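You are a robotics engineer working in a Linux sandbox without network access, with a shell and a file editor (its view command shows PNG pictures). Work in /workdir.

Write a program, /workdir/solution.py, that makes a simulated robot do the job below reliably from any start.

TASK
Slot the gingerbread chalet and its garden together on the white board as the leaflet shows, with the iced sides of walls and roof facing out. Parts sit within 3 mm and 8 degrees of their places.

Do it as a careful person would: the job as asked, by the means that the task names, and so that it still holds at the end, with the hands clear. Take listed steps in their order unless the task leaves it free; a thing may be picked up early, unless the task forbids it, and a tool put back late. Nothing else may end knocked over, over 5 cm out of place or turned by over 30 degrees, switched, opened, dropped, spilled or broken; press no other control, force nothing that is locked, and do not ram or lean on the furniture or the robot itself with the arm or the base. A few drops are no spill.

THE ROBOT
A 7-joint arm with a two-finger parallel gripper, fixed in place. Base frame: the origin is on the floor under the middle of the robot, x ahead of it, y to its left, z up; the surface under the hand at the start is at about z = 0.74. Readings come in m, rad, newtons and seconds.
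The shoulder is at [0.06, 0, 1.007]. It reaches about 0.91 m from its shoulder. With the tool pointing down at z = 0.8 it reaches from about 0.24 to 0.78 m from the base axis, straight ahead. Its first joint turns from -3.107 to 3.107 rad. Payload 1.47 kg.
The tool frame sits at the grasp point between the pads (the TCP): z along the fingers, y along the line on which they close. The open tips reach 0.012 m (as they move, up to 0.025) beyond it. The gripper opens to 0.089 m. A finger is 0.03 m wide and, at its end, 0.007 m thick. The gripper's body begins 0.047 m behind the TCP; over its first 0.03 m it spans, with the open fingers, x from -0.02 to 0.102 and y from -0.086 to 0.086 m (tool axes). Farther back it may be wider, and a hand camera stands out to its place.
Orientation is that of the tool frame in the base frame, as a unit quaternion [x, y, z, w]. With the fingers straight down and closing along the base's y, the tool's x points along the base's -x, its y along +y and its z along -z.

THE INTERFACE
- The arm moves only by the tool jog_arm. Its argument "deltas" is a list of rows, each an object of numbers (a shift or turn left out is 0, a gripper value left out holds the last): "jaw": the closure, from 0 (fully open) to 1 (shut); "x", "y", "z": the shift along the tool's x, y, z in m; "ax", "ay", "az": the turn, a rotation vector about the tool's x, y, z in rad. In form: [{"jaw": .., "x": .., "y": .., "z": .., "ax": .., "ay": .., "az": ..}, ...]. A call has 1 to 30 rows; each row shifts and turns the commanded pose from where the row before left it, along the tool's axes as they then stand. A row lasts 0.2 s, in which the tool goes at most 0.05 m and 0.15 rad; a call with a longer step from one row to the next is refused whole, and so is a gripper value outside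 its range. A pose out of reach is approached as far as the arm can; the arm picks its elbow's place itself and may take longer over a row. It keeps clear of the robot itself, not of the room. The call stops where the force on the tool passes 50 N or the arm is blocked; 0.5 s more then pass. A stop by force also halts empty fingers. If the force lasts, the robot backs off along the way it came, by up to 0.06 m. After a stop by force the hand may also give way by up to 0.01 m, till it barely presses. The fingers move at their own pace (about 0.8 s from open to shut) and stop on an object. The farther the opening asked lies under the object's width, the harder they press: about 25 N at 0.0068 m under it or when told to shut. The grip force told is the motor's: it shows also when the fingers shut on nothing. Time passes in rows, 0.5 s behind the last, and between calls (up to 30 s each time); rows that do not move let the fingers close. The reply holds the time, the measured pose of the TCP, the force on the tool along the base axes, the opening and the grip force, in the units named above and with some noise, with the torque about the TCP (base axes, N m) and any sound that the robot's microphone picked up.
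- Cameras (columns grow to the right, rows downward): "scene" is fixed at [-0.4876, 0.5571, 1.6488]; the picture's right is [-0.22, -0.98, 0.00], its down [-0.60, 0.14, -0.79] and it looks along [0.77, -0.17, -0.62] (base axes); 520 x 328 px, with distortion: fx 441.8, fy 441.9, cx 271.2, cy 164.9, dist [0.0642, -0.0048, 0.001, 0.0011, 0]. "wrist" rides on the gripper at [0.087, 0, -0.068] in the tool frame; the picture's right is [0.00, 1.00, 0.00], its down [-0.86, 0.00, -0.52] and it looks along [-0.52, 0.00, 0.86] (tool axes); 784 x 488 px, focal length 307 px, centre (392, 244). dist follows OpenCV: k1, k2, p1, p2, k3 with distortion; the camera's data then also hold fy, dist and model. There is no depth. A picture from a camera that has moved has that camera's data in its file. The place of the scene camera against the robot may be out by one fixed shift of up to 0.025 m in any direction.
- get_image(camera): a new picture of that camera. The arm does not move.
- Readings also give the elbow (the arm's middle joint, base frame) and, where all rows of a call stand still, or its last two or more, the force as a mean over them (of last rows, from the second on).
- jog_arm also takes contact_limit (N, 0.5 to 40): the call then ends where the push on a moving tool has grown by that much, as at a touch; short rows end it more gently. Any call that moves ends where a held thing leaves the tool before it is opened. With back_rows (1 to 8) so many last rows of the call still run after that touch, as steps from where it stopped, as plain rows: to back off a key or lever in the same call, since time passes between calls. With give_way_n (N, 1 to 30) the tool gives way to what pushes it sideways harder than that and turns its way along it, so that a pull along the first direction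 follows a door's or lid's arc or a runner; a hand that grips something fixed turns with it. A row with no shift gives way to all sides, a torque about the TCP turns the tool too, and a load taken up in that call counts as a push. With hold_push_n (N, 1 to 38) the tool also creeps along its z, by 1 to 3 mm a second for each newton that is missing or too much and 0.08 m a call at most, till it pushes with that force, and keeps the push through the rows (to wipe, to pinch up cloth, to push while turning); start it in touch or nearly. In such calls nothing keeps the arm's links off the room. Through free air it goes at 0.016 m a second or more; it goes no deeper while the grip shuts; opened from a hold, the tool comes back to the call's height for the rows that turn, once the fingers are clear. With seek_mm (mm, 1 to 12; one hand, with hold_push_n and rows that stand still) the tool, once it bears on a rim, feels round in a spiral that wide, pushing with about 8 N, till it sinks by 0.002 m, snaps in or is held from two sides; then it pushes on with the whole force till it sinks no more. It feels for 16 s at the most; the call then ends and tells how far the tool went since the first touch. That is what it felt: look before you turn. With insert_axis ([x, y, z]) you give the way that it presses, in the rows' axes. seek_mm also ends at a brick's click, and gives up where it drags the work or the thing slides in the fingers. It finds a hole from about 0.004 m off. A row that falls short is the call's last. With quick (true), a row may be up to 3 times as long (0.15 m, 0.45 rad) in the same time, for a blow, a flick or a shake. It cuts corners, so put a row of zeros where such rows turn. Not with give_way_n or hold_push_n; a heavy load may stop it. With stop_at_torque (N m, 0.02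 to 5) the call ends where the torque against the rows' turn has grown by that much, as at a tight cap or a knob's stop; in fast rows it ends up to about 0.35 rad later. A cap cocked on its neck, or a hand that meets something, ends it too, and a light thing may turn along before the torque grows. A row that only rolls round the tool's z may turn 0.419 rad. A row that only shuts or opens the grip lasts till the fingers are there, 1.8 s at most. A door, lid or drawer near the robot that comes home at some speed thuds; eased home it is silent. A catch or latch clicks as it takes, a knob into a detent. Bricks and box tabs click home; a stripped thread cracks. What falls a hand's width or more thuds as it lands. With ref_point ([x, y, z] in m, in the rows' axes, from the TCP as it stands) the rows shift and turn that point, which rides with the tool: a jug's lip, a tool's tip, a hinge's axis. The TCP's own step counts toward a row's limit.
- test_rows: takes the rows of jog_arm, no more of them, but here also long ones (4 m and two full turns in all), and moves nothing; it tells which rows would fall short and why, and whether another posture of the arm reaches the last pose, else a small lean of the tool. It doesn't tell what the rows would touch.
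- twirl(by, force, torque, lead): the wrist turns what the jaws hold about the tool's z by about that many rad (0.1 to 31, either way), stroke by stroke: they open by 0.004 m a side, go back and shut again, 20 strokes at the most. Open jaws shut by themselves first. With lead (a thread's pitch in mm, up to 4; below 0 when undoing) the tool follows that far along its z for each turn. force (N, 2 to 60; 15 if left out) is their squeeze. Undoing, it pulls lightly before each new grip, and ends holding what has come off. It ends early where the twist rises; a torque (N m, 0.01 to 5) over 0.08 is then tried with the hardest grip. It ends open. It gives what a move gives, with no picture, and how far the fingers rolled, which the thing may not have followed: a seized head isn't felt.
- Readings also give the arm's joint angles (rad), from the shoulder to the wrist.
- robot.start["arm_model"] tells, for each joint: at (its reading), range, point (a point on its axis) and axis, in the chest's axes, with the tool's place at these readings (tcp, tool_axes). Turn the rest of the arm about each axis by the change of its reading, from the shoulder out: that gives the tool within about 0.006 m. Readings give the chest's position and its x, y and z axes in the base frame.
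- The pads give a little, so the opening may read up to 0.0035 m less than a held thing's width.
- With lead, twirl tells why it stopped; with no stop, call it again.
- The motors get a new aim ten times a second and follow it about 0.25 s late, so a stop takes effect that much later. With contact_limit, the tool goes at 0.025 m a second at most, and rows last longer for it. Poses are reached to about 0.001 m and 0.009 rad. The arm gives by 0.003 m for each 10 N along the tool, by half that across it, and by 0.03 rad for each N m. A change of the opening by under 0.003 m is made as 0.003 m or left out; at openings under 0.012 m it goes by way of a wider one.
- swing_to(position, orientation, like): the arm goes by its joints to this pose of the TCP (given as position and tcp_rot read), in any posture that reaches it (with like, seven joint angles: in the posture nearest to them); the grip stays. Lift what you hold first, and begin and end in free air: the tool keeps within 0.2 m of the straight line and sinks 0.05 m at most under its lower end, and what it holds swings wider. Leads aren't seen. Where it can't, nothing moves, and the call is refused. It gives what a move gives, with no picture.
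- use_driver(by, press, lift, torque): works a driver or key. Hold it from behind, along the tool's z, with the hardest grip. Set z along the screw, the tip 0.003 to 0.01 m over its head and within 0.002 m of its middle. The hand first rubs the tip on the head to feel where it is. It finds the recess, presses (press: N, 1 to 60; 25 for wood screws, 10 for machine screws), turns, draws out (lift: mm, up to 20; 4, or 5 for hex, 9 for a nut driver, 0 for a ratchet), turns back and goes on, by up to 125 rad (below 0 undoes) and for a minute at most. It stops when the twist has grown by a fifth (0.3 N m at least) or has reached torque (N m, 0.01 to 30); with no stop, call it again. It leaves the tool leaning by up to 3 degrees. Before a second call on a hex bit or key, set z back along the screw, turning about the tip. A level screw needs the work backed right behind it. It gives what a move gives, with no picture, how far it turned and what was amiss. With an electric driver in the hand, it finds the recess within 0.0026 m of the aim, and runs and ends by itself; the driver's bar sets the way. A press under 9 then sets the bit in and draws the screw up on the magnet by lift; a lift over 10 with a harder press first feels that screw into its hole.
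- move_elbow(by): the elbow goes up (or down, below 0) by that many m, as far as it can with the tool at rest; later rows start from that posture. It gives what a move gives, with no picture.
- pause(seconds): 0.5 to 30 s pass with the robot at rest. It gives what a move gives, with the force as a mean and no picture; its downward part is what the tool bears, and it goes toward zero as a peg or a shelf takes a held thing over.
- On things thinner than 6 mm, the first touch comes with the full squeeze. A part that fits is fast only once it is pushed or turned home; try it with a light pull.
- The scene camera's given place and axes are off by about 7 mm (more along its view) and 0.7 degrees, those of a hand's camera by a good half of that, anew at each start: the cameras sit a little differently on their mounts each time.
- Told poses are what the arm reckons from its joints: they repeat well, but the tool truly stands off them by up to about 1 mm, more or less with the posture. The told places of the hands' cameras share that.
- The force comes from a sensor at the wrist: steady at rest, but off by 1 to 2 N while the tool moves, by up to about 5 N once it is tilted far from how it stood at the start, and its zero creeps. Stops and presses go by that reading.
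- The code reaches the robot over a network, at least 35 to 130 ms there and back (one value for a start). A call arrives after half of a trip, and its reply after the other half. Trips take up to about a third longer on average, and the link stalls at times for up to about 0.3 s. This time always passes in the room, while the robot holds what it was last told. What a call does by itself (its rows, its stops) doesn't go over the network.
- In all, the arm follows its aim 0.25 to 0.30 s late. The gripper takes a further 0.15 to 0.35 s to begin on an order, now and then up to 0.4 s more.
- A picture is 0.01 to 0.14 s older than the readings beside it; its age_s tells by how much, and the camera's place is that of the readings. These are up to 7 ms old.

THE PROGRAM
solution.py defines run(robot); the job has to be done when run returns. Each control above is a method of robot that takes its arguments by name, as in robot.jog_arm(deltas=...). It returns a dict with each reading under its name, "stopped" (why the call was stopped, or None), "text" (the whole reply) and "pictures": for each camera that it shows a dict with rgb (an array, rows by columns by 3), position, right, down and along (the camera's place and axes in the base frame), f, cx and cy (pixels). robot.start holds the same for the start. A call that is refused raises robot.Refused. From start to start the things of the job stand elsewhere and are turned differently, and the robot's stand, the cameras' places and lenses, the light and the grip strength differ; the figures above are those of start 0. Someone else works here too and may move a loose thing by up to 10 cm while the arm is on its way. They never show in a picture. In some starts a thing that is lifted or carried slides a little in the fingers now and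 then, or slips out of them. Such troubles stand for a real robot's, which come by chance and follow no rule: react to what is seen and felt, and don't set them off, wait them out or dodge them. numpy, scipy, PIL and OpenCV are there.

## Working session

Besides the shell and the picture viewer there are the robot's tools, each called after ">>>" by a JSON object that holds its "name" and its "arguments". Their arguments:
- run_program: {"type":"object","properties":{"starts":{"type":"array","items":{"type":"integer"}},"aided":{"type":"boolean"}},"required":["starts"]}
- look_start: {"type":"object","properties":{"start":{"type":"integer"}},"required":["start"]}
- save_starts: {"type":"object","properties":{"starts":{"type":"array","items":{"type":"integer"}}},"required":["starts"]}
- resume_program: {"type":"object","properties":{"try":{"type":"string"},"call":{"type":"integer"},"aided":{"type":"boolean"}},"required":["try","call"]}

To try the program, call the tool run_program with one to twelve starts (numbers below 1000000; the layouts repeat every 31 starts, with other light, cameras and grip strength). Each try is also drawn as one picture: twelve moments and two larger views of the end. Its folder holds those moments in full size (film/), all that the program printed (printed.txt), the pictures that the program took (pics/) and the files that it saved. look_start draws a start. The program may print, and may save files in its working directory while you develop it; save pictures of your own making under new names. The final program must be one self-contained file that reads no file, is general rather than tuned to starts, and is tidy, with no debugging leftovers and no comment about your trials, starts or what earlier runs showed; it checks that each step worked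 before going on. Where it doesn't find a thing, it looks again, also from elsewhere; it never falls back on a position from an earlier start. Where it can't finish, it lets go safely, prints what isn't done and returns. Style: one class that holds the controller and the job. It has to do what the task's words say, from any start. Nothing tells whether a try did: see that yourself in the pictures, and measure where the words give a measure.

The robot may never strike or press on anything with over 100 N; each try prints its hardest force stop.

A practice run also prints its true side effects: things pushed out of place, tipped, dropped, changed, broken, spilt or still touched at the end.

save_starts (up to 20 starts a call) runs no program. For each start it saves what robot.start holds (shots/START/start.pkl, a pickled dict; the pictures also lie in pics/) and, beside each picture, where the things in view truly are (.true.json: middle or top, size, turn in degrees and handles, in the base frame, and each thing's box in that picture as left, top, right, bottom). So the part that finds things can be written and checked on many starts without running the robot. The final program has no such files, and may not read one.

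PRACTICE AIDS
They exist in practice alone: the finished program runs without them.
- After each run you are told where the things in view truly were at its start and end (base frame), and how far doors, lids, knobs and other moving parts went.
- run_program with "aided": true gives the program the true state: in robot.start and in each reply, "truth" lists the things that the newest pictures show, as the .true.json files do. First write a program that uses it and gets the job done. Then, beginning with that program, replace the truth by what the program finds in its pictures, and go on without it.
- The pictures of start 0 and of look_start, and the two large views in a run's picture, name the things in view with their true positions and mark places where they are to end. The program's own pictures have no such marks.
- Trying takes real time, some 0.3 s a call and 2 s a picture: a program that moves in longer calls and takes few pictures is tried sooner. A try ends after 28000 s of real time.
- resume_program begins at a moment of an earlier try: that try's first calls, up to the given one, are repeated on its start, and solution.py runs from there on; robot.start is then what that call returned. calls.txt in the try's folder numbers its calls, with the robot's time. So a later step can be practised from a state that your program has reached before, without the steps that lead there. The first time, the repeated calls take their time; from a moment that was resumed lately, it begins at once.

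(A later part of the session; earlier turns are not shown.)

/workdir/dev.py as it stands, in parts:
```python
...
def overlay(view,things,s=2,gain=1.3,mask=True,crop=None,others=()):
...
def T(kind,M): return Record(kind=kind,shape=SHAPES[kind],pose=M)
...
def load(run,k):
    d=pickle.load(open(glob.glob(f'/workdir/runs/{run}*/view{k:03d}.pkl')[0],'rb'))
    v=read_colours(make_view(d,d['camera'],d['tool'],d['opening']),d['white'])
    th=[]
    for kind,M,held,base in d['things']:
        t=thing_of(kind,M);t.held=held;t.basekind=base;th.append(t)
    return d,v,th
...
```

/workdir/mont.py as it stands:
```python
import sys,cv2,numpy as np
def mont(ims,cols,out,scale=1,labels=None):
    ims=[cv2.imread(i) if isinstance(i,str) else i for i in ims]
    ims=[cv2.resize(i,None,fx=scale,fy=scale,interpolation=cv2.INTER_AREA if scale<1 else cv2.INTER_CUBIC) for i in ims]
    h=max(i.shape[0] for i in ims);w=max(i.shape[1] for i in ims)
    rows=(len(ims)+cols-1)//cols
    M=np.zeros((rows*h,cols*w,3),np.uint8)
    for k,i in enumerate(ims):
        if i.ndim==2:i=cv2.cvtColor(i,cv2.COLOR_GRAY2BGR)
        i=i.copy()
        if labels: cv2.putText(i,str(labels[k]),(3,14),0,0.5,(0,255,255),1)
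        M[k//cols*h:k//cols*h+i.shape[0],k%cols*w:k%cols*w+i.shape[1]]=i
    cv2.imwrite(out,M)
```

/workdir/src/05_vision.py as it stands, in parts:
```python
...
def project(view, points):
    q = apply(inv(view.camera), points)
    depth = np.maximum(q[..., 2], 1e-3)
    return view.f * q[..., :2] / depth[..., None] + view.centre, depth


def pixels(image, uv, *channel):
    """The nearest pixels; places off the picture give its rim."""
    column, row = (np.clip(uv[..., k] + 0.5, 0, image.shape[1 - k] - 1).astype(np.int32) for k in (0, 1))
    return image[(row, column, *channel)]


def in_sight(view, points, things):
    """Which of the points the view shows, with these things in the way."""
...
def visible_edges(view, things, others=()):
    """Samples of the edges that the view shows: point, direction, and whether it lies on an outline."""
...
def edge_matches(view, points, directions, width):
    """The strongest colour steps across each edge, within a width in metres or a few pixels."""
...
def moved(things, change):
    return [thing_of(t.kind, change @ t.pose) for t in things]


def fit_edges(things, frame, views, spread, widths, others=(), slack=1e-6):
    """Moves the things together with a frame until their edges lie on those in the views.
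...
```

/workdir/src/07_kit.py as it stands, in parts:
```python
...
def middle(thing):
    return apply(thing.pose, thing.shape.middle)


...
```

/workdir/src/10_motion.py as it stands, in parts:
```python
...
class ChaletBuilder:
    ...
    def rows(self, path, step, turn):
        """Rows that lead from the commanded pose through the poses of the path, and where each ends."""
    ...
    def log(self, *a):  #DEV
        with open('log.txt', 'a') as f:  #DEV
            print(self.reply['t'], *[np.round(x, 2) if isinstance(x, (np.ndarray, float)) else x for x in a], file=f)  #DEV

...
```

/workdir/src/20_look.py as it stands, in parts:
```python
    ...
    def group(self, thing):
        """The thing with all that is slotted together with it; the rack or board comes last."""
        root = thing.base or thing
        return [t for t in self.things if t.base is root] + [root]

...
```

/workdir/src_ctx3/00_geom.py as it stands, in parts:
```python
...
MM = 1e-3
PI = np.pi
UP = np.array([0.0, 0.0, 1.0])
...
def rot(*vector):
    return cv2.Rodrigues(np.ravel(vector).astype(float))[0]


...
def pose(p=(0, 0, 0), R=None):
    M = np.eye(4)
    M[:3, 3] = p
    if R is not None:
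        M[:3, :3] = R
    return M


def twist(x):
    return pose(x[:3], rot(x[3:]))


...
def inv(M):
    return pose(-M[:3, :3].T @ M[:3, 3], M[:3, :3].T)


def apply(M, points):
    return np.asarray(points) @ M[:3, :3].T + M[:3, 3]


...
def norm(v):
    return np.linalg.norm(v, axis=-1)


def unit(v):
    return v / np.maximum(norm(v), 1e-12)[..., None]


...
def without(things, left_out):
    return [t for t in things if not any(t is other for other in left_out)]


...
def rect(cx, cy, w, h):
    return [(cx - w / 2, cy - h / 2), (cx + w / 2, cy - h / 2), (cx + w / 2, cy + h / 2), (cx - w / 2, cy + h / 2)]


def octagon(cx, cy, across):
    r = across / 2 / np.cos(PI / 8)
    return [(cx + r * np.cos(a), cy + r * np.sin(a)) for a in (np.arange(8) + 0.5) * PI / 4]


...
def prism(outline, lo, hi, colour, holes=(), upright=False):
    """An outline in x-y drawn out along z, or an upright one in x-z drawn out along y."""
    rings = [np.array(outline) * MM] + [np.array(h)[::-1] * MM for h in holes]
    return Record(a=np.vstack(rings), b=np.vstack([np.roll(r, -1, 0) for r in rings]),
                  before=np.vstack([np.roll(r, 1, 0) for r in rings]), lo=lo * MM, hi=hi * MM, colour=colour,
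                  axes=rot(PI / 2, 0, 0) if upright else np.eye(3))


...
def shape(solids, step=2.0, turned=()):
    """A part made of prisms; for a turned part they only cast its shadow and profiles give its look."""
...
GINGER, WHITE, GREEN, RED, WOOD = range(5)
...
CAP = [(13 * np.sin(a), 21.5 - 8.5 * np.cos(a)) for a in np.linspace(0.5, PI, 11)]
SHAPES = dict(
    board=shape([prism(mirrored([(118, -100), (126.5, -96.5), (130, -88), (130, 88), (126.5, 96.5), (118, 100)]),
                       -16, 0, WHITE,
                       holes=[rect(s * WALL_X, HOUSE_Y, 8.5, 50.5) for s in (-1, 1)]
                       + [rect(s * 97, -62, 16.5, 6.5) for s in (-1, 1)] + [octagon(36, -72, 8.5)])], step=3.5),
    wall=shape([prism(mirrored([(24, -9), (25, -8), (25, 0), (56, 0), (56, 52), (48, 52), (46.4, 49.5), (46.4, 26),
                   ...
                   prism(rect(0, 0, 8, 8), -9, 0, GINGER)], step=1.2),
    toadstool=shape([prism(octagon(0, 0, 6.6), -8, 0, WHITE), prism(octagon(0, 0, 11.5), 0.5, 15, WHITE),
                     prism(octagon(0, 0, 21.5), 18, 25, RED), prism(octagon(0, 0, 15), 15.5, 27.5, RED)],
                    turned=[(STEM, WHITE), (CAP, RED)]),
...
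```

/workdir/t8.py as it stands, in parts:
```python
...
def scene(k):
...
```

View /workdir/v/a.png

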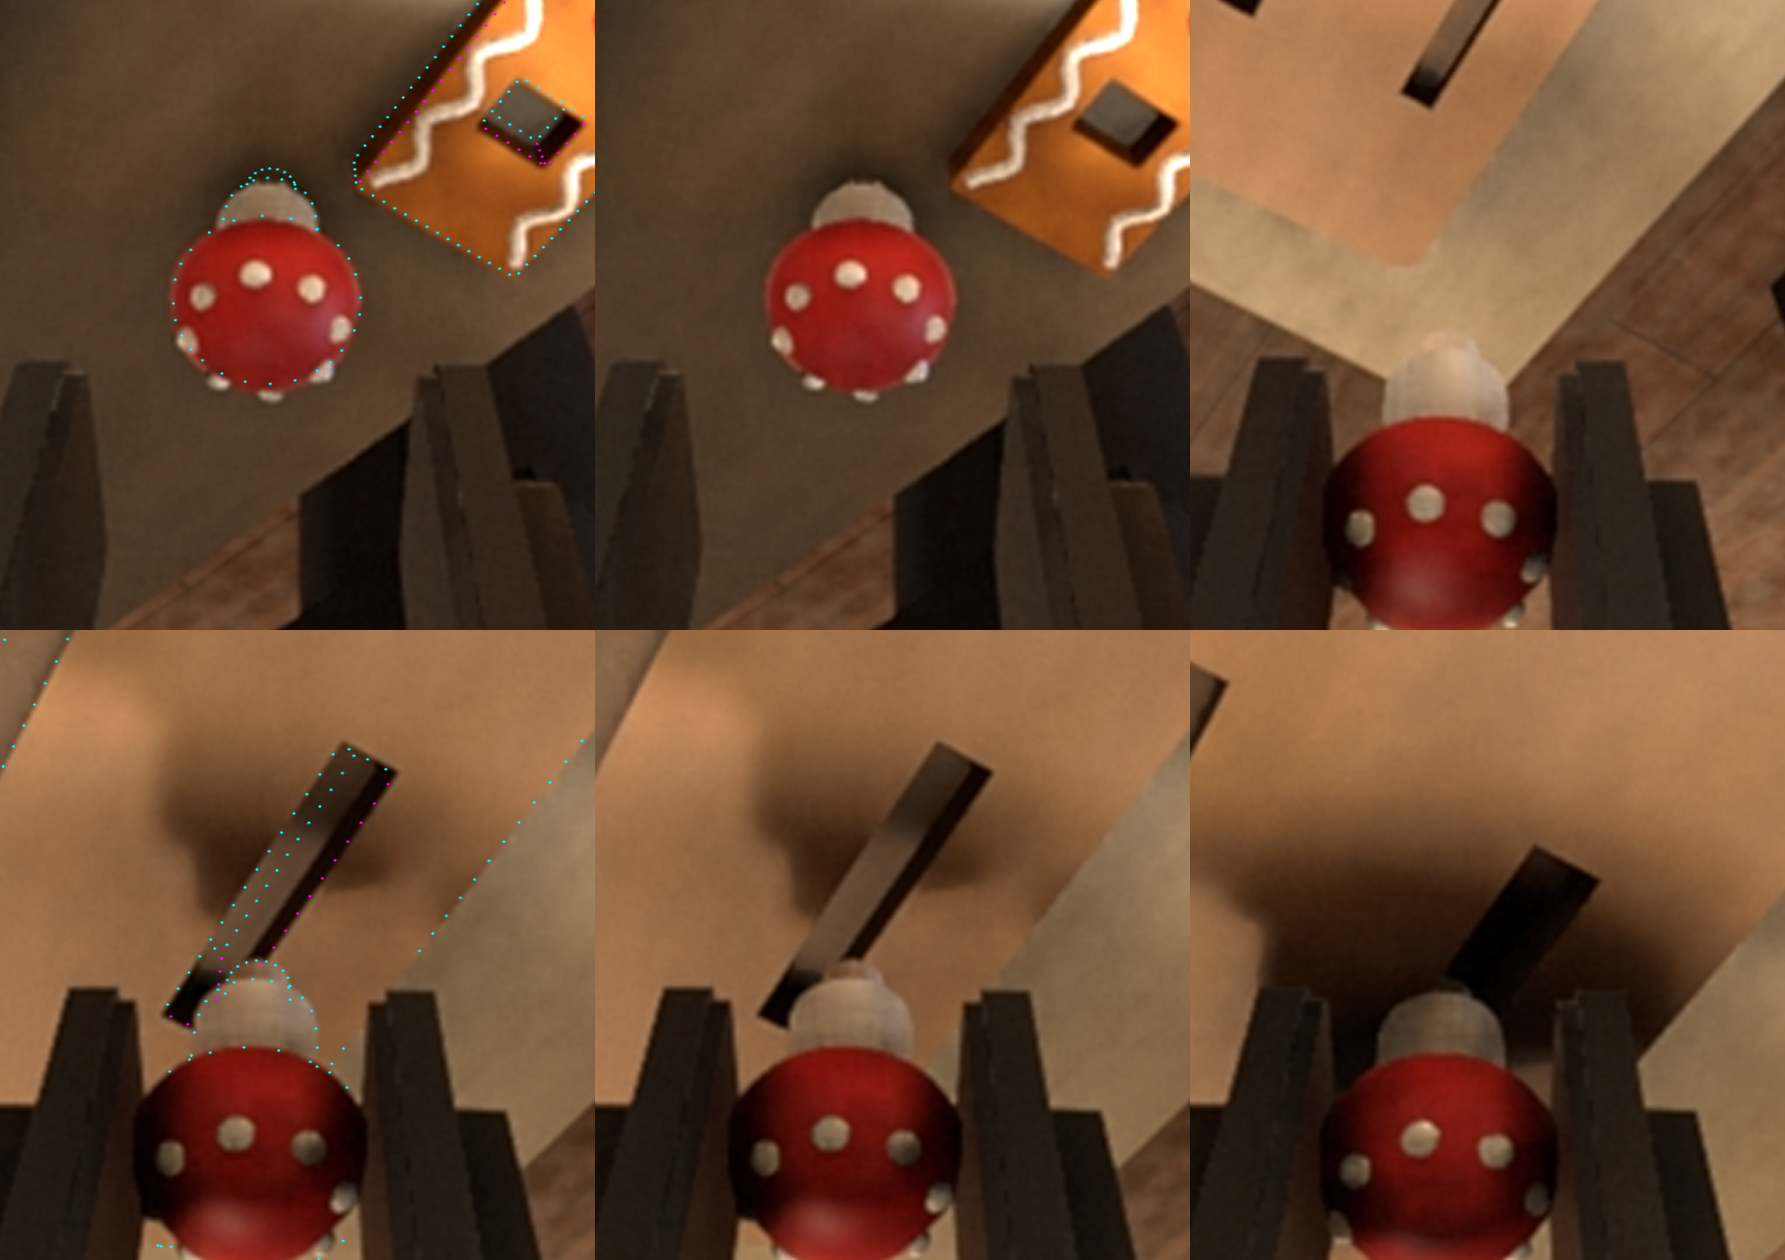

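```bash
cd /workdir && python3 -c "
from dev import *
import glob
for run in ('022_start1','022_start6'):
  for k in range(1,120):
    try: d,v,th=load(run,k)
    except Exception: break
    for t in d['truth'] or []:
        if 'toadstool' in t['name']:
            c=np.array(t['centre']);uv,z=project(v,c)
            if z<.27 and pixels(v.seen,uv): print(run[4:],k,t['size'] if k<13 else '',t['foot_top_z'],t['tilt'],uv.round(),z.round(3),end=' | ')
"; python3 - <<'EOF'
import json,glob
print()
for k in (8,9):
    for t in json.load(open(glob.glob(f'/workdir/shots/{k}/pics/*scene.true.json')[0]))['things']:
        if 'toad' in t['name'] or 'chim' in t['name']: print(t)
EOF
```

```text
start1 5 [0.026, 0.026, 0.039] [0.74, 0.779] 0 [567.  82.] 0.229 | start1 12 [0.026, 0.026, 0.039] [0.74, 0.779] 0 [388. 248.] 0.26 | start1 13  [0.74, 0.779] 0 [387. 249.] 0.261 | start1 14  [0.74, 0.779] 0 [387. 248.] 0.26 | start1 29  [0.74, 0.779] 0 [574.  68.] 0.226 | start1 30  [0.74, 0.779] 0 [609.  71.] 0.189 | start1 31  [0.74, 0.779] 0 [717.  71.] 0.127 | start1 32  [0.74, 0.779] 0 [636.  68.] 0.17 | start1 37  [0.74, 0.779] 0 [ 74. 350.] 0.218 | start1 38  [0.74, 0.779] 0 [127. 303.] 0.261 | start1 57  [0.74, 0.779] 0 [389. 199.] 0.229 | start1 58  [0.74, 0.779] 0 [386. 265.] 0.155 | start1 59  [0.876, 0.915] 0 [382. 320.] 0.122 | start1 60  [0.776, 0.817] 4 [382. 320.] 0.122 | start1 61  [0.753, 0.793] 1 [381. 325.] 0.119 | start1 62  [0.871, 0.913] 7 [380. 325.] 0.12 | start1 63  [0.871, 0.913] 5 [379. 323.] 0.12 | start1 64  [0.871, 0.914] 7 [378. 322.] 0.12 | start1 65  [0.87, 0.912] 7 [379. 322.] 0.12 | start1 66  [0.87, 0.913] 5 [380. 321.] 0.12 | start1 67  [0.871, 0.914] 7 [380. 324.] 0.119 | start1 68  [0.87, 0.913] 7 [379. 324.] 0.12 | start1 69  [0.777, 0.819] 7 [379.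 323.] 0.12 | start1 70  [0.752, 0.795] 8 [378. 330.] 0.116 | start1 75  [0.732, 0.769] 73 [354. 411.] 0.188 | start6 1 [0.026, 0.026, 0.039] [0.748, 0.787] 0 [730. 107.] 0.249 | start6 9 [0.026, 0.026, 0.039] [0.748, 0.787] 0 [199. 282.] 0.258 | start6 11 [0.026, 0.026, 0.039] [0.748, 0.787] 0 [609. 219.] 0.233 | start6 15  [0.748, 0.787] 0 [395. 241.] 0.263 | start6 17  [0.748, 0.787] 0 [392. 242.] 0.264 | start6 44  [0.748, 0.787] 0 [ 41. 100.] 0.184 | start6 62  [0.748, 0.787] 0 [389. 195.] 0.226 | start6 63  [0.748, 0.787] 0 [388. 252.] 0.159 | start6 64  [0.876, 0.915] 0 [397. 305.] 0.126 | start6 65  [0.788, 0.828] 1 [397. 306.] 0.126 | start6 66  [0.881, 0.922] 6 [395. 305.] 0.127 | start6 67  [0.891, 0.935] 57 [395. 305.] 0.126 | start6 68  [0.881, 0.923] 6 [395. 304.] 0.126 | start6 69  [0.883, 0.922] 1 [397. 306.] 0.126 | start6 70  [0.788, 0.828] 1 [396. 306.] 0.126 | start6 74  [0.732, 0.769] 73 [312. 189.] 0.234 | start6 75  [0.732, 0.769] 73 [466. 248.] 0.258 | start6 76  [0.732, 0.769] 73 [391. 319.] 0.261 | start6 77  [0.732, 0.769] 73 [321. 242.] 0.255 | start6 78  [0.732, 0.769] 73 [397. 240.] 0.264 | start6 80  [0.732, 0.769] 73 [391. 242.] 0.265 | start6 81  [0.732, 0.769] 73 [319. 149.] 0.219 | start6 82  [0.732, 0.769] 73 [264. 215.] 0.126 | start6 87  [0.732, 0.769] 73 [529. 193.] 0.242 | start6 88  [0.732, 0.769] 73 [613. 277.] 0.149 | start6 89  [0.732, 0.769] 73 [768.   8.] 0.179 | start6 90  [0.732, 0.769] 73 [780.   7.] 0.175 | start6 92  [0.732, 0.769] 73 [744.   8.] 0.193 | start6 95  [0.732, 0.769] 73 [692.  51.] 0.225 | start6 96  [0.732, 0.769] 73 [702.  49.] 0.218 | start6 97  [0.732, 0.769] 73 [724.  44.] 0.202 | start6 98  [0.732, 0.769] 73 [710.  46.] 0.211 | start6 99  [0.732, 0.769] 73 [728.  41.] 0.199 | start6 100  [0.732, 0.769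] 73 [711.  44.] 0.21 | start6 101  [0.732, 0.769] 73 [732.  43.] 0.199 | start6 102  [0.732, 0.769] 73 [668.  58.] 0.246 | 
{'name': 'gingerbread chimney', 'centre': [0.5, 0.238, 0.759], 'size': [0.021, 0.021, 0.038], 'yaw': -41.0, 'tilt': 0, 'foot_top_z': [0.74, 0.778], 'box': [301, 149, 309, 161]}
{'name': 'marzipan toadstool', 'centre': [0.845, 0.208, 0.75], 'size': [0.026, 0.026, 0.039], 'yaw': -129.0, 'tilt': 73, 'foot_top_z': [0.727, 0.773], 'box': [274, 91, 281, 98]}
{'name': 'gingerbread chimney', 'centre': [0.472, 0.445, 0.759], 'size': [0.021, 0.021, 0.038], 'yaw': -103.0, 'tilt': 0, 'foot_top_z': [0.74, 0.778], 'box': [240, 168, 248, 180]}
{'name': 'marzipan toadstool', 'centre': [0.668, 0.175, 0.75], 'size': [0.026, 0.026, 0.039], 'yaw': -77.0, 'tilt': 73, 'foot_top_z': [0.73, 0.77], 'box': [296, 101, 304, 111]}
```

```bash
cd /workdir && cat > t9.py <<'EOF'
exec(open('/workdir/dev.py').read())
def toad(p):
    a,zc,up,dn,r0,r1,r2,z0,rp,pb=p
    stem=[(0,pb),(rp-1,pb),(rp,pb+1),(rp,-4),(rp,z0),(r0,z0),(r1,4),((r1+r2)/2,8),(r2,12),(r2-.2,15)]
    cap=[(a*np.sin(t),zc-(dn if t<PI/2 else up)*np.cos(t)) for t in np.linspace(.5,PI,11)]
    return shape(SHAPES['toadstool'].solids,turned=[(stem,WHITE),(cap,RED)])
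P0=np.array([13,21.5,8.5,8.5,7,7.2,6.6,0,4,-9.])
sets=[('022_start1',(5,12,13,14,30,31,57,58),0),('022_start6',(9,11,15,17,44,62,63),0),('022_start6',(75,76,77,78,80,82,87,88),1)]
if __name__=='__main__':
  ims=[]
  for run,ks,ly in sets:
    D=[load(run,k) for k in ks];t=[x for x in D[-1][2] if x.kind=='toadstool'][0]
    V=[x[1] for x in D]
    r=fit_edges([t],t.pose,V,[.003]*3+[.03*ly+.002]*3,[.003,.002,.001]);t.pose=r.frame
    print(middle(t)*1000,r.support,[x['centre'] for x in D[-1][0]['truth'] if 'toad' in x['name']],D[-1][2][0].pose[2,3])
    for v in V[-5:]:
        s=min(9,round(project(v,middle(t))[1]*28,0));ims.append(overlay(v,[t],s,1.5,False,(380,380)))
  mont(ims,5,'v/a.png',1)
EOF
python3 t9.py
```

```text
[ 297.22 -169.09  757.66] 0.7533512064343163 [[0.297, -0.169, 0.759]] 0.7569293489593153
[581.95 388.49 766.52] 0.8674698795180723 [[0.582, 0.388, 0.767]] 0.7571075306061892
[532.11 352.9  751.47] 0.7891440501043842 [[0.532, 0.353, 0.75]] 0.7572786154628884
```

View /workdir/v/a.png

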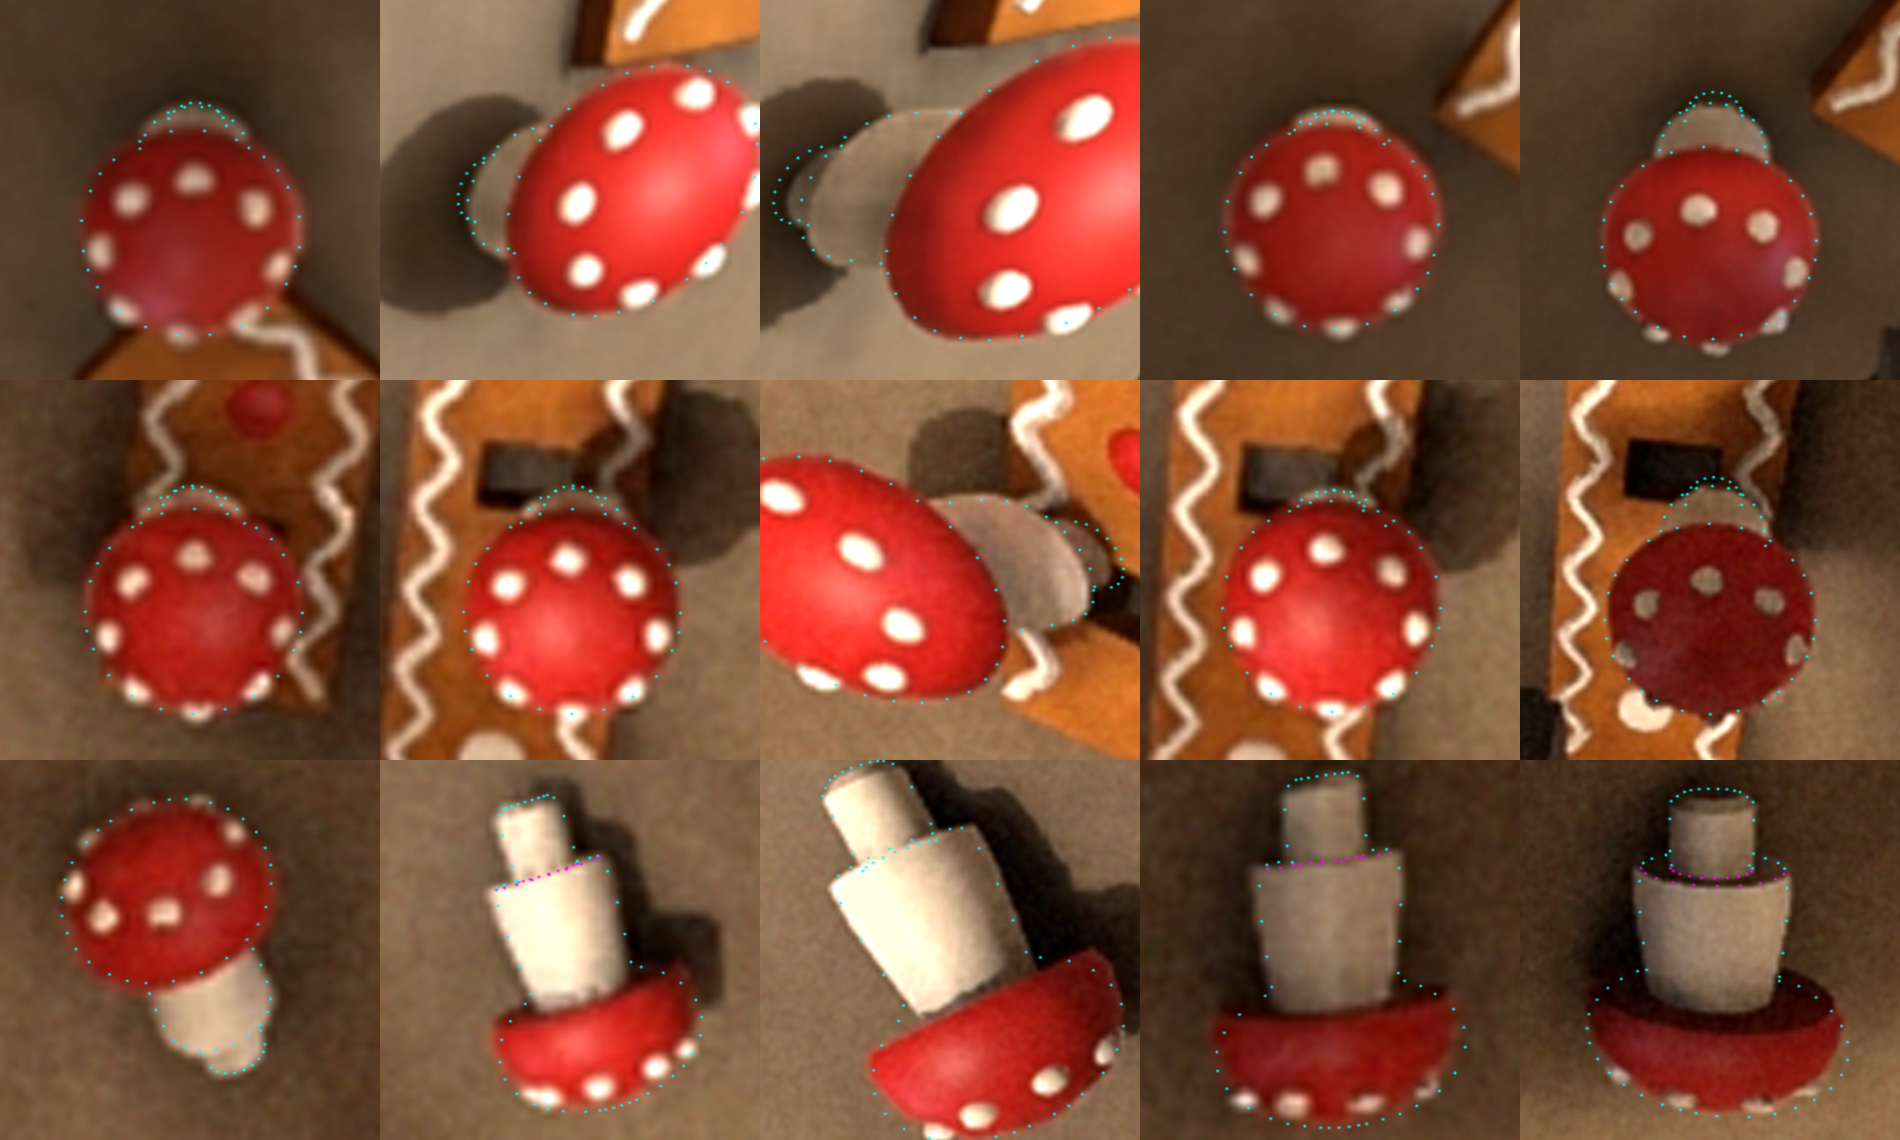

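```bash
cd /workdir && cat > t9.py <<'EOF'
exec(open('/workdir/dev.py').read())
def toad(p):
    a,zr,zt,q,r0,r1,r2,z0,rp,pb,lip=p
    stem=[(0,pb),(rp-.8,pb),(rp,pb+.8),(rp,-4),(rp,z0),(r0,z0),(r1,5),((r1+r2)/2,10),(r2,zr)]
    cap=[(r2,zr),(a-.8,zr),(a,zr+lip)]+[(a*np.cos(t)**q,zr+lip+(zt-zr-lip)*np.sin(t)) for t in np.linspace(0,PI/2-1e-6,9)[1:]]
    return shape([prism(octagon(0,0,6.6),-8,0,WHITE),prism(octagon(0,0,11.2),.5,17,WHITE),prism(octagon(0,0,22),17.5,21,RED),prism(octagon(0,0,15),21,26,RED)],turned=[(stem,WHITE),(cap,RED)])
def shapefit(make,P0,sig,kind,sets,show=5):
  groups=[]
  for run,ks,ly in sets:
    D=[load(run,k) for k in ks];t=[x for x in D[-1][2] if x.kind==kind][0]
    groups.append(Record(V=[x[1] for x in D],pose=t.pose,ly=ly,truth=[x['centre'] for x in D[-1][0]['truth'] if kind in x['name']],shifts=np.zeros((len(ks),2))))
  P=P0.copy()
  for it in range(7):
    S=make(P);dS=[make(P+1e-3*e) for e in np.eye(len(P))];rows=[];n=len(P)+sum(6+2*len(g.V) for g in groups);col=len(P)
    prior=[np.r_[1/np.array(sig)]];pr=[(P0-P)/sig]
    for g in groups:
        t=Record(shape=S,pose=g.pose)
        prior.append(np.r_[[1/3e-3]*3,[1/.05 if g.ly else 1/.002]*2,1/.05,[1/.5]*2*len(g.V)]);pr.append(np.r_[np.zeros(6),-g.shifts.ravel()/.5])
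        for j,v in enumerate(g.V):
            v2=Record(**vars(v));v2.centre=v.centre+g.shifts[j]
            p,d,o=visible_edges(v2,[t])
            if len(p)<5: continue
            loc=apply(inv(g.pose),p);idx=norm(loc[:,None]-S.edges[None,:,0]).argmin(1)
            m=edge_matches(v2,p,d,[3e-3,2e-3,1.5e-3,1e-3,1e-3,1e-3,1e-3][it]);uv=project(v2,p)[0]
            miss=m.found-(uv*m.across).sum(1)[:,None];w=m.weight*np.exp(-.5*(miss/max(.6*m.reach,.8))**2);W=w.sum(1);r=(w*miss).sum(1)/(W+1e-9);W=np.sqrt(W/(W+.25))/.5
            J=np.zeros((len(p),n))
            for i,s in enumerate(dS): J[:,i]=((project(v2,apply(g.pose,s.edges[idx,0]))[0]-uv)*m.across).sum(1)/1e-3
            for i,e in enumerate(np.eye(6)): J[:,col+i]=((project(v2,apply(g.pose@twist(1e-5*e),loc))[0]-uv)*m.across).sum(1)/1e-5
            J[:,col+6+2*j:col+8+2*j]=m.across
            rows.append((J*W[:,None],r*W))
        g.col=col;col+=6+2*len(g.V)
    A=np.vstack([x[0] for x in rows]+[np.diag(np.concatenate(prior))]);b=np.concatenate([x[1] for x in rows]+pr)
    x=np.linalg.lstsq(A,b,rcond=None)[0];P=P+x[:len(P)]
    for g in groups: g.pose=g.pose@twist(x[g.col:g.col+6]);g.shifts+=x[g.col+6:g.col+6+2*len(g.V)].reshape(-1,2)
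  print(P,b.std());ims=[];S=make(P)
  for g in groups:
    t=Record(shape=S,pose=g.pose);print(middle(t)*1000,g.truth,np.degrees(np.arccos(g.pose[2,2])),np.abs(g.shifts).max())
    for v,sh in list(zip(g.V,g.shifts))[-show:]:
        v.centre=v.centre+sh;s=min(9,round(project(v,middle(t))[1]*28,0));ims.append(overlay(v,[t],s,1.5,False,(380,380)))
  mont(ims,5,'v/a.png',1)
if __name__=='__main__':
  shapefit(toad,np.array([13,17,29.5,1,7.2,7,6,0,4,-9.,1]),np.array([1,2,1,.3,1,1,1,.02,.5,1,.5]),'toadstool',
    [('022_start1',(5,12,13,14,30,31,57,58),0),('022_start6',(9,11,15,17,44,62,63),0),('022_start6',(75,76,77,78,80,82,87,88),1)])
EOF
python3 t9.py
```

```text
[12.7  16.32 29.73  0.75  7.79  7.58  6.09 -0.    4.48 -7.89  0.12] 0.9340454116473578
[ 297.65 -168.95  760.64] [[0.297, -0.169, 0.759]] 0.7333644874502869 4.387560391337807
[581.94 388.3  769.11] [[0.582, 0.388, 0.767]] 0.1770688650402894 0.39566347365847254
[532.59 352.63 750.79] [[0.532, 0.353, 0.75]] 71.85241907693529 0.5675183400919928
```

View /workdir/v/a.png

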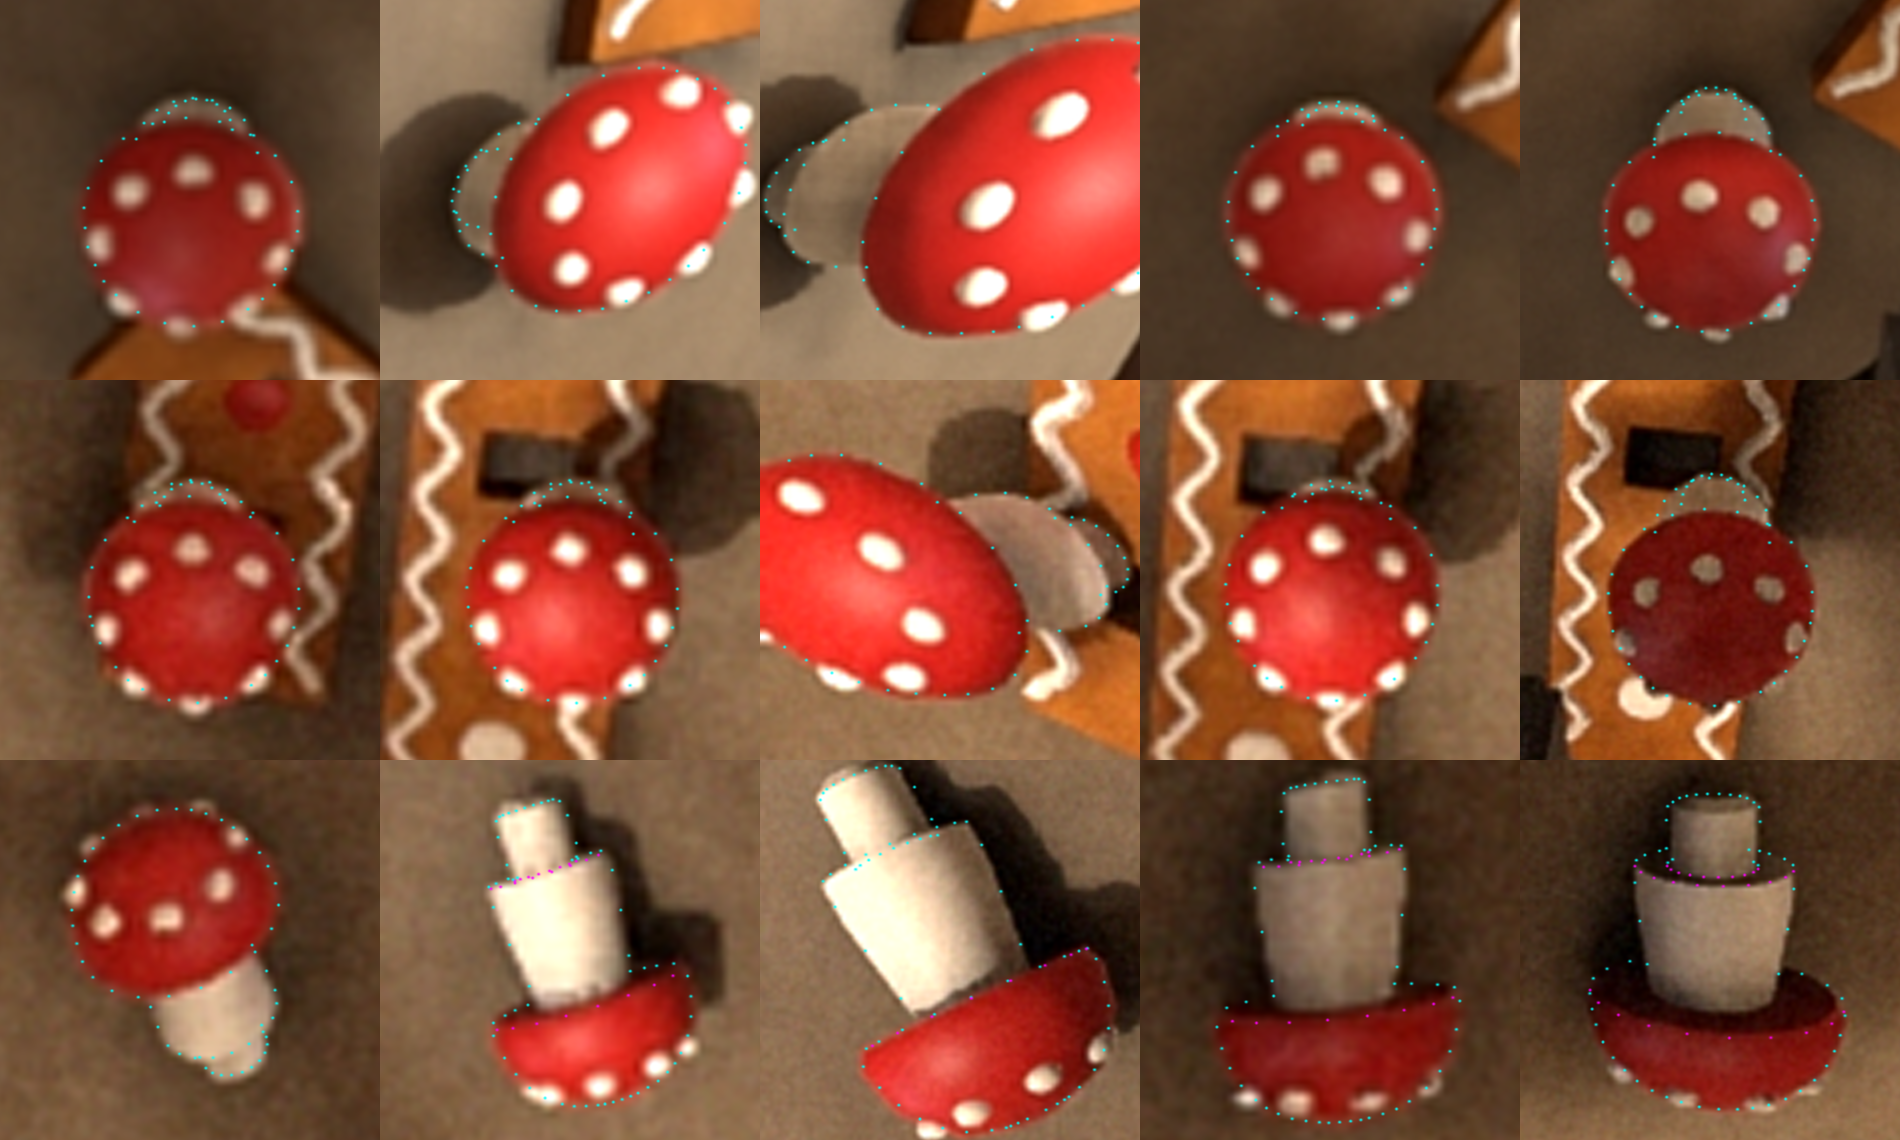

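```bash
cd /workdir && python3 - <<'EOF'
s=open('src/00_geom.py').read()
a=s.index('STEM = ');b=s.index('SHAPES = ')
s=s[:a]+'''STEM = [(0, -9), (3, -9), (4.1, -7.9), (4.1, -4), (4.1, 0), (7.5, 0), (7.3, 5), (6.6, 10), (5.9, 16.3)]
CAP = [(5.9, 16.3)] + [(12.8 * np.cos(a) ** 0.8, 16.3 + 13.3 * np.sin(a)) for a in np.linspace(0, 1.57, 9)]
'''+s[b:]
s=s.replace('''prism(octagon(0, 0, 11.5), 0.5, 15, WHITE),
                     prism(octagon(0, 0, 21.5), 18, 25, RED), prism(octagon(0, 0, 15), 15.5, 27.5, RED)],''','''prism(octagon(0, 0, 11), 0.5, 17, WHITE),
                     prism(octagon(0, 0, 22), 16.8, 21, RED), prism(octagon(0, 0, 15), 21, 26, RED)],''')
open('src/00_geom.py','w').write(s)
EOF
cat > t10.py <<'EOF'
exec(open('/workdir/dev.py').read())
def resid(v,group,others,kindsel):
    out=[]
    for t in group:
        e=t.shape.edges;sight=apply(inv(t.pose),v.camera[:3,3])-e[:,0]
        front=(sight[:,None]*e[:,2:]).sum(2)>0;o=front[:,0]!=front[:,1]
        o&=norm(np.cross(unit(sight),e[:,1]))>.25;e=e[o];sight=sight[o]
        n=unit(np.cross(sight,e[:,1]));n*=np.sign((n*(e[:,2]+e[:,3])).sum(1))[:,None]
        k=(n*(e[:,2]+e[:,3])).sum(1)-1
        R=t.pose[:3,:3].T;p=apply(t.pose,e[:,0]);free=in_sight(v,p+.1*MM*(e[:,2]+e[:,3])@R,group+others)
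        if free.sum()<8: continue
        p,d,n,k=p[free],e[free,1]@R,n[free]@R,k[free]
        m=edge_matches(v,p,d,MM);uv,z=project(v,p)
        s=((project(v,p+MM*n)[0]-uv)*m.across).sum(1)
        miss=m.found-(uv*m.across).sum(1)[:,None];w=m.weight*np.exp(-.5*(miss/1.)**2);j=w.argmax(1);i=np.arange(len(p))
        g=np.log(v.smooth.mean(2)+5)
        at=uv+miss[i,j][:,None]*m.across;sg=np.sign(s)[:,None]
        c=pixels(g,at-2*sg*m.across)-pixels(g,at+2*sg*m.across)
        J=np.array([((project(v,apply(twist(1e-5*x),p-group[-1].pose[:3,3])+group[-1].pose[:3,3])[0]-uv)*m.across).sum(1)/1e-5 for x in np.eye(6)]).T*sg
        ok=w[i,j]>.3
        out.append(np.c_[miss[i,j]*sg[:,0],np.abs(s),k,c,np.full(len(p),kindsel.index(t.kind)),J][ok])
    return np.vstack(out)
K=['board','wall','gable','plank','beam']
for run in sys.argv[1:]:
 for gamma in (1,1.6,2.2):
  A=[];b=[]
  for k in range(22,100,3):
    try: d,v,th=load(run,k)
    except Exception: break
    if gamma!=1: v.smooth=cv2.GaussianBlur(((v.rgb/255.)**gamma*255).astype(np.float32),(0,0),.6)
    G=[t for t in th if t.basekind=='board']+[th[0]];O=without(th,G)
    r=fit_edges(G,th[0].pose,[v],[.002]*3+[.005]*3,[2*MM,MM],O)
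    if r.count<300: continue
    G=moved(G,r.change)
    x=resid(v,G,O,K);J=x[:,5:]
    F=np.c_[np.eye(5)[x[:,4].astype(int)]*x[:,1:2],np.eye(5)[x[:,4].astype(int)]*(x[:,1]*x[:,2])[:,None],x[:,3]]
    Q=np.linalg.qr(J)[0];A.append(F-Q@(Q.T@F));b.append(x[:,0]-Q@(Q.T@x[:,0]))
  A=np.vstack(A);b=np.concatenate(b);c=np.linalg.lstsq(A,b,rcond=None)[0]
  print(run,gamma,len(b),'swell',c[:5],'bevel',c[5:10],'contrast px',c[10].round(2),'rms',b.std().round(3),(b-A@c).std().round(3))
EOF
python3 t10.py 022_start1 022_start6
```

```text
022_start1 1 5421 swell [ 0.01 -0.28 -0.14  0.13 -0.03] bevel [ 0.06  0.    0.17 -0.52  0.3 ] contrast px -0.03 rms 0.617 0.573
022_start1 1.6 5242 swell [-0.04 -0.22 -0.14  0.09 -0.16] bevel [ 0.03 -0.23  0.17 -0.49  0.65] contrast px -0.05 rms 0.612 0.571
022_start1 2.2 4758 swell [-0.04 -0.16 -0.12  0.07 -0.3 ] bevel [ 0.03 -0.44  0.17 -0.51  1.06] contrast px -0.06 rms 0.614 0.568
022_start6 1 8416 swell [-0.14 -0.08 -0.16 -0.01  0.11] bevel [ 0.22 -0.38  0.14 -0.31 -2.05] contrast px 0.01 rms 0.585 0.567
022_start6 1.6 7934 swell [-0.18 -0.04 -0.16 -0.02  0.07] bevel [ 0.26 -0.59  0.13 -0.33 -1.98] contrast px -0.02 rms 0.58 0.559
022_start6 2.2 7175 swell [-0.24 -0.02 -0.19 -0.02  0.03] bevel [ 0.25 -0.91  0.13 -0.43 -1.91] contrast px -0.05 rms 0.574 0.541
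```

```bash
cd /workdir && cat > t11.py <<'EOF'
__name__='x'
exec(open('/workdir/t9.py').read())
def chim(p):
    w,zb,c,c2,zm,zt,pw,pb=p
    return shape([prism(rect(0,0,w,w),0,zb,GINGER),prism(rect(0,0,c,c),zb,zm,WHITE),prism(rect(0,0,pw,pw),pb,0,GINGER)],step=1.2001)
for run in ('022_start1','022_start6'):
  for k in range(1,120):
    try: d,v,th=load(run,k)
    except Exception: break
    for t in d['truth'] or []:
        if 'chimney' in t['name']:
            c=np.array(t['centre']);uv,z=project(v,c)
            if z<.27 and pixels(v.seen,uv): print(run[4:],k,t['tilt'],uv.round(),z.round(2),end=' | ')
ims=[]
for run,ks in (('022_start1',(9,10,11,88,89)),('022_start6',(102,103,104,105,106))):
    for k in ks:
        d,v,th=load(run,k);c=[t['centre'] for t in d['truth'] if 'chimney' in t['name']][0];uv,z=project(v,np.array(c));s=min(9,round(z*28))
        ims.append(cv2.getRectSubPix(overlay(v,[],s,1.3,False),(380,380),tuple(map(float,uv*s))))
mont(ims,5,'v/a.png',1)
EOF
python3 t11.py
```

```text
start1 9 0 [387. 249.] 0.26 | start1 11 0 [387. 248.] 0.26 | start1 15 0 [ 39. 116.] 0.19 | start1 17 0 [47. 84.] 0.21 | start1 21 0 [598. 270.] 0.25 | start1 22 0 [627. 301.] 0.22 | start1 23 0 [183.  83.] 0.22 | start1 24 0 [62. 94.] 0.14 | start1 26 0 [100.  94.] 0.16 | start1 27 0 [184. 119.] 0.19 | start1 28 0 [175. 119.] 0.18 | start1 33 0 [256. 119.] 0.19 | start1 34 0 [252. 122.] 0.19 | start1 48 0 [157.  80.] 0.25 | start1 49 0 [134.  82.] 0.23 | start1 62 0 [215. 102.] 0.21 | start1 63 0 [559. 101.] 0.2 | start1 65 0 [216. 100.] 0.21 | start1 66 0 [559. 100.] 0.2 | start1 71 0 [205. 104.] 0.2 | start1 72 0 [567. 101.] 0.19 | start1 77 0 [199.  83.] 0.26 | start1 78 0 [183.  85.] 0.24 | start1 80 0 [210.  80.] 0.27 | start1 81 0 [207.  80.] 0.27 | start1 84 0 [75.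 85.] 0.19 | start1 85 0 [64. 89.] 0.18 | start1 86 0 [13. 93.] 0.16 | start1 87 0 [93. 85.] 0.2 | start1 88 0 [389. 201.] 0.23 | start1 89 0 [387. 264.] 0.16 | start1 90 1 [385. 253.] 0.25 | start1 92 0 [387. 257.] 0.25 | start1 93 0 [388. 248.] 0.26 | start1 95 0 [386. 249.] 0.26 | start6 12 0 [346. 241.] 0.26 | start6 14 0 [441. 239.] 0.26 | start6 24 0 [ 91. 242.] 0.24 | start6 25 0 [ 44. 267.] 0.21 | start6 30 0 [689. 147.] 0.21 | start6 31 0 [700. 149.] 0.2 | start6 36 0 [620. 145.] 0.21 | start6 37 0 [630. 149.] 0.2 | start6 54 0 [52. 13.] 0.25 | start6 66 0 [128. 118.] 0.23 | start6 71 0 [101. 114.] 0.21 | start6 85 0 [105.  15.] 0.26 | start6 93 0 [394. 213.] 0.24 | start6 94 0 [395. 252.] 0.16 | start6 95 1 [396. 283.] 0.13 | start6 96 1 [396. 283.] 0.13 | start6 97 0 [397. 283.] 0.13 | start6 98 1 [395. 283.] 0.13 | start6 99 0 [396. 284.] 0.13 | start6 100 1 [395. 282.] 0.13 | start6 101 1 [395. 283.] 0.13 | start6 102 86 [397. 270.] 0.19 | start6 103 86 [359. 261.] 0.19 | start6 104 86 [417. 249.] 0.27 | start6 105 86 [386. 263.] 0.25 | start6 106 86 [370. 234.] 0.26 | start6 108 86 [384. 212.] 0.18 | start6 112 86 [109. 281.] 0.22 | start6 113 86 [161.  54.] 0.18 | start6 116 86 [112. 281.] 0.22 | start6 117 86 [161.  53.] 0.18 | 
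```

View /workdir/v/a.png

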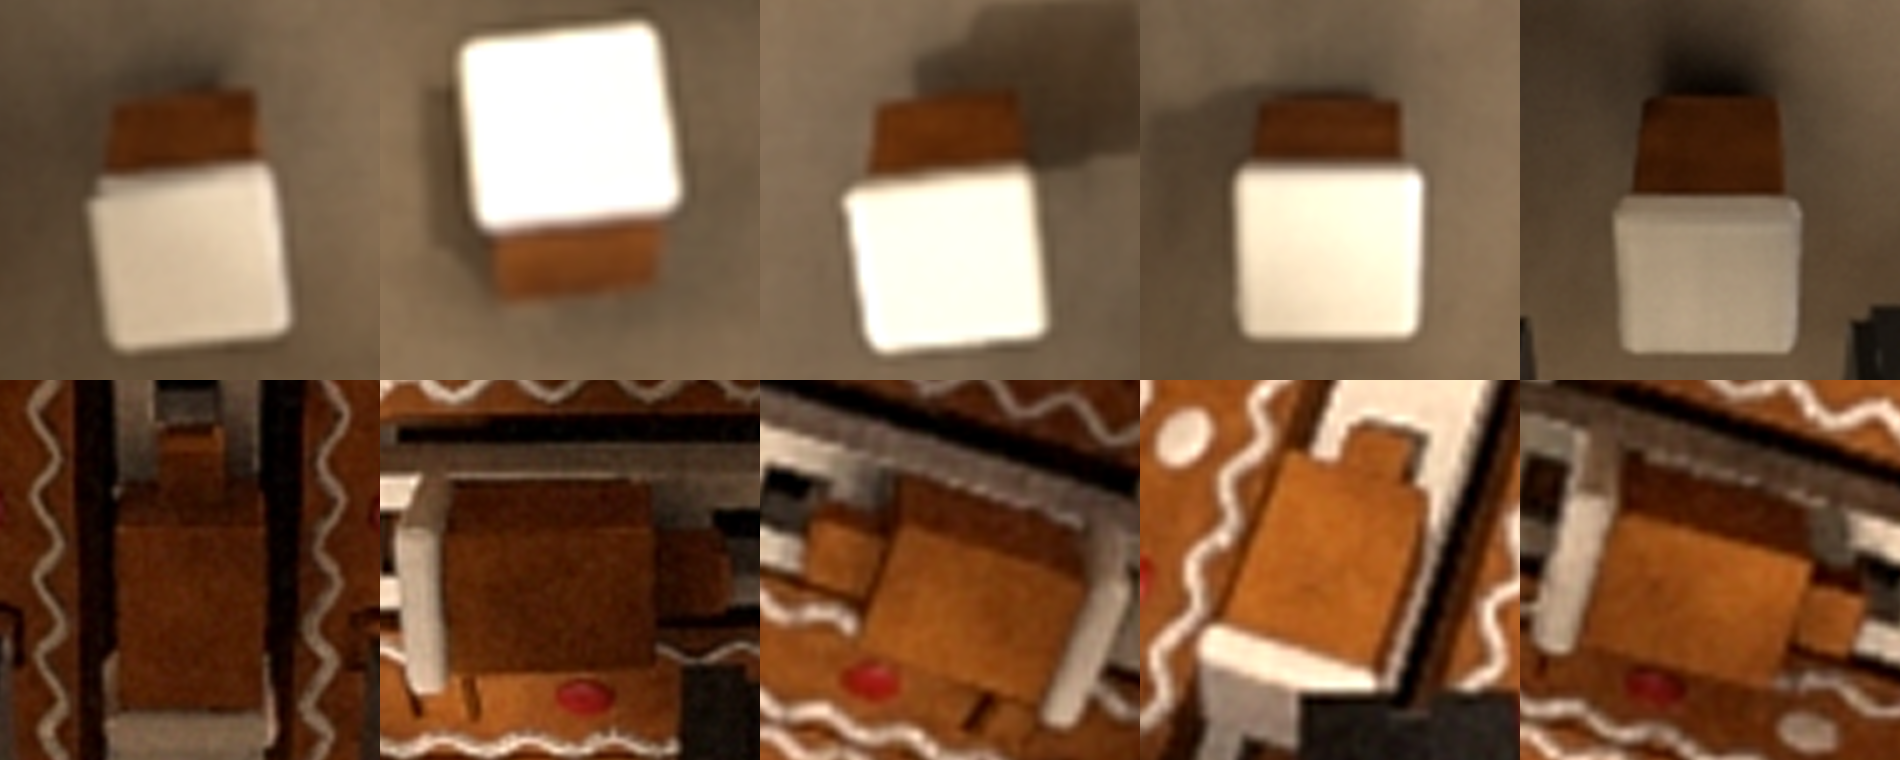

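```bash
cd /workdir && cat > t11.py <<'EOF'
__name__='x'
exec(open('/workdir/t9.py').read())
def chim(p):
    w,zb,c,zt,pw,pb=p
    return shape([prism(rect(0,0,w,w),0,zb,GINGER),prism(rect(0,0,c,c),zb,zt,WHITE),prism(rect(0,0,pw,pw),pb,0,GINGER)],step=1.2001)
_load=load
def load(run,k):
    d,v,th=_load(run,k)
    if k>=102 and '6' in run:
        c=[t for t in th if t.kind=='chimney'][0];tr=[t for t in d['truth'] if 'chimney' in t['name']][0]
        R=rot(0,0,np.radians(43+180))@rot(0,np.radians(86),0);c.pose=pose(np.array(tr['centre'])+UP*.001-R@c.shape.middle,R)
    return d,v,th
shapefit(chim,np.array([18,25,21,29,8,-9.]),np.array([.5,1,.5,1,.3,.5]),'chimney',
    [('022_start1',(9,10,11,15,24,27,88,89),0),('022_start6',(12,14,24,30,66,93,94),0),('022_start6',(102,103,104,105,106),1)])
EOF
python3 t11.py
```

```text
[17.63 24.54 20.47 27.9   7.67 -8.8 ] 0.8713438674174124
[545.2  115.28 759.16] [[0.545, 0.115, 0.759]] 0.8404031359132518 0.6398842609338132
[187.7  726.36 758.95] [[0.187, 0.726, 0.759]] 0.6067839073123619 0.9751801008120877
[285.05 420.45 862.61] [[0.285, 0.42, 0.861]] 86.81847449321648 1.3369045850193475
```

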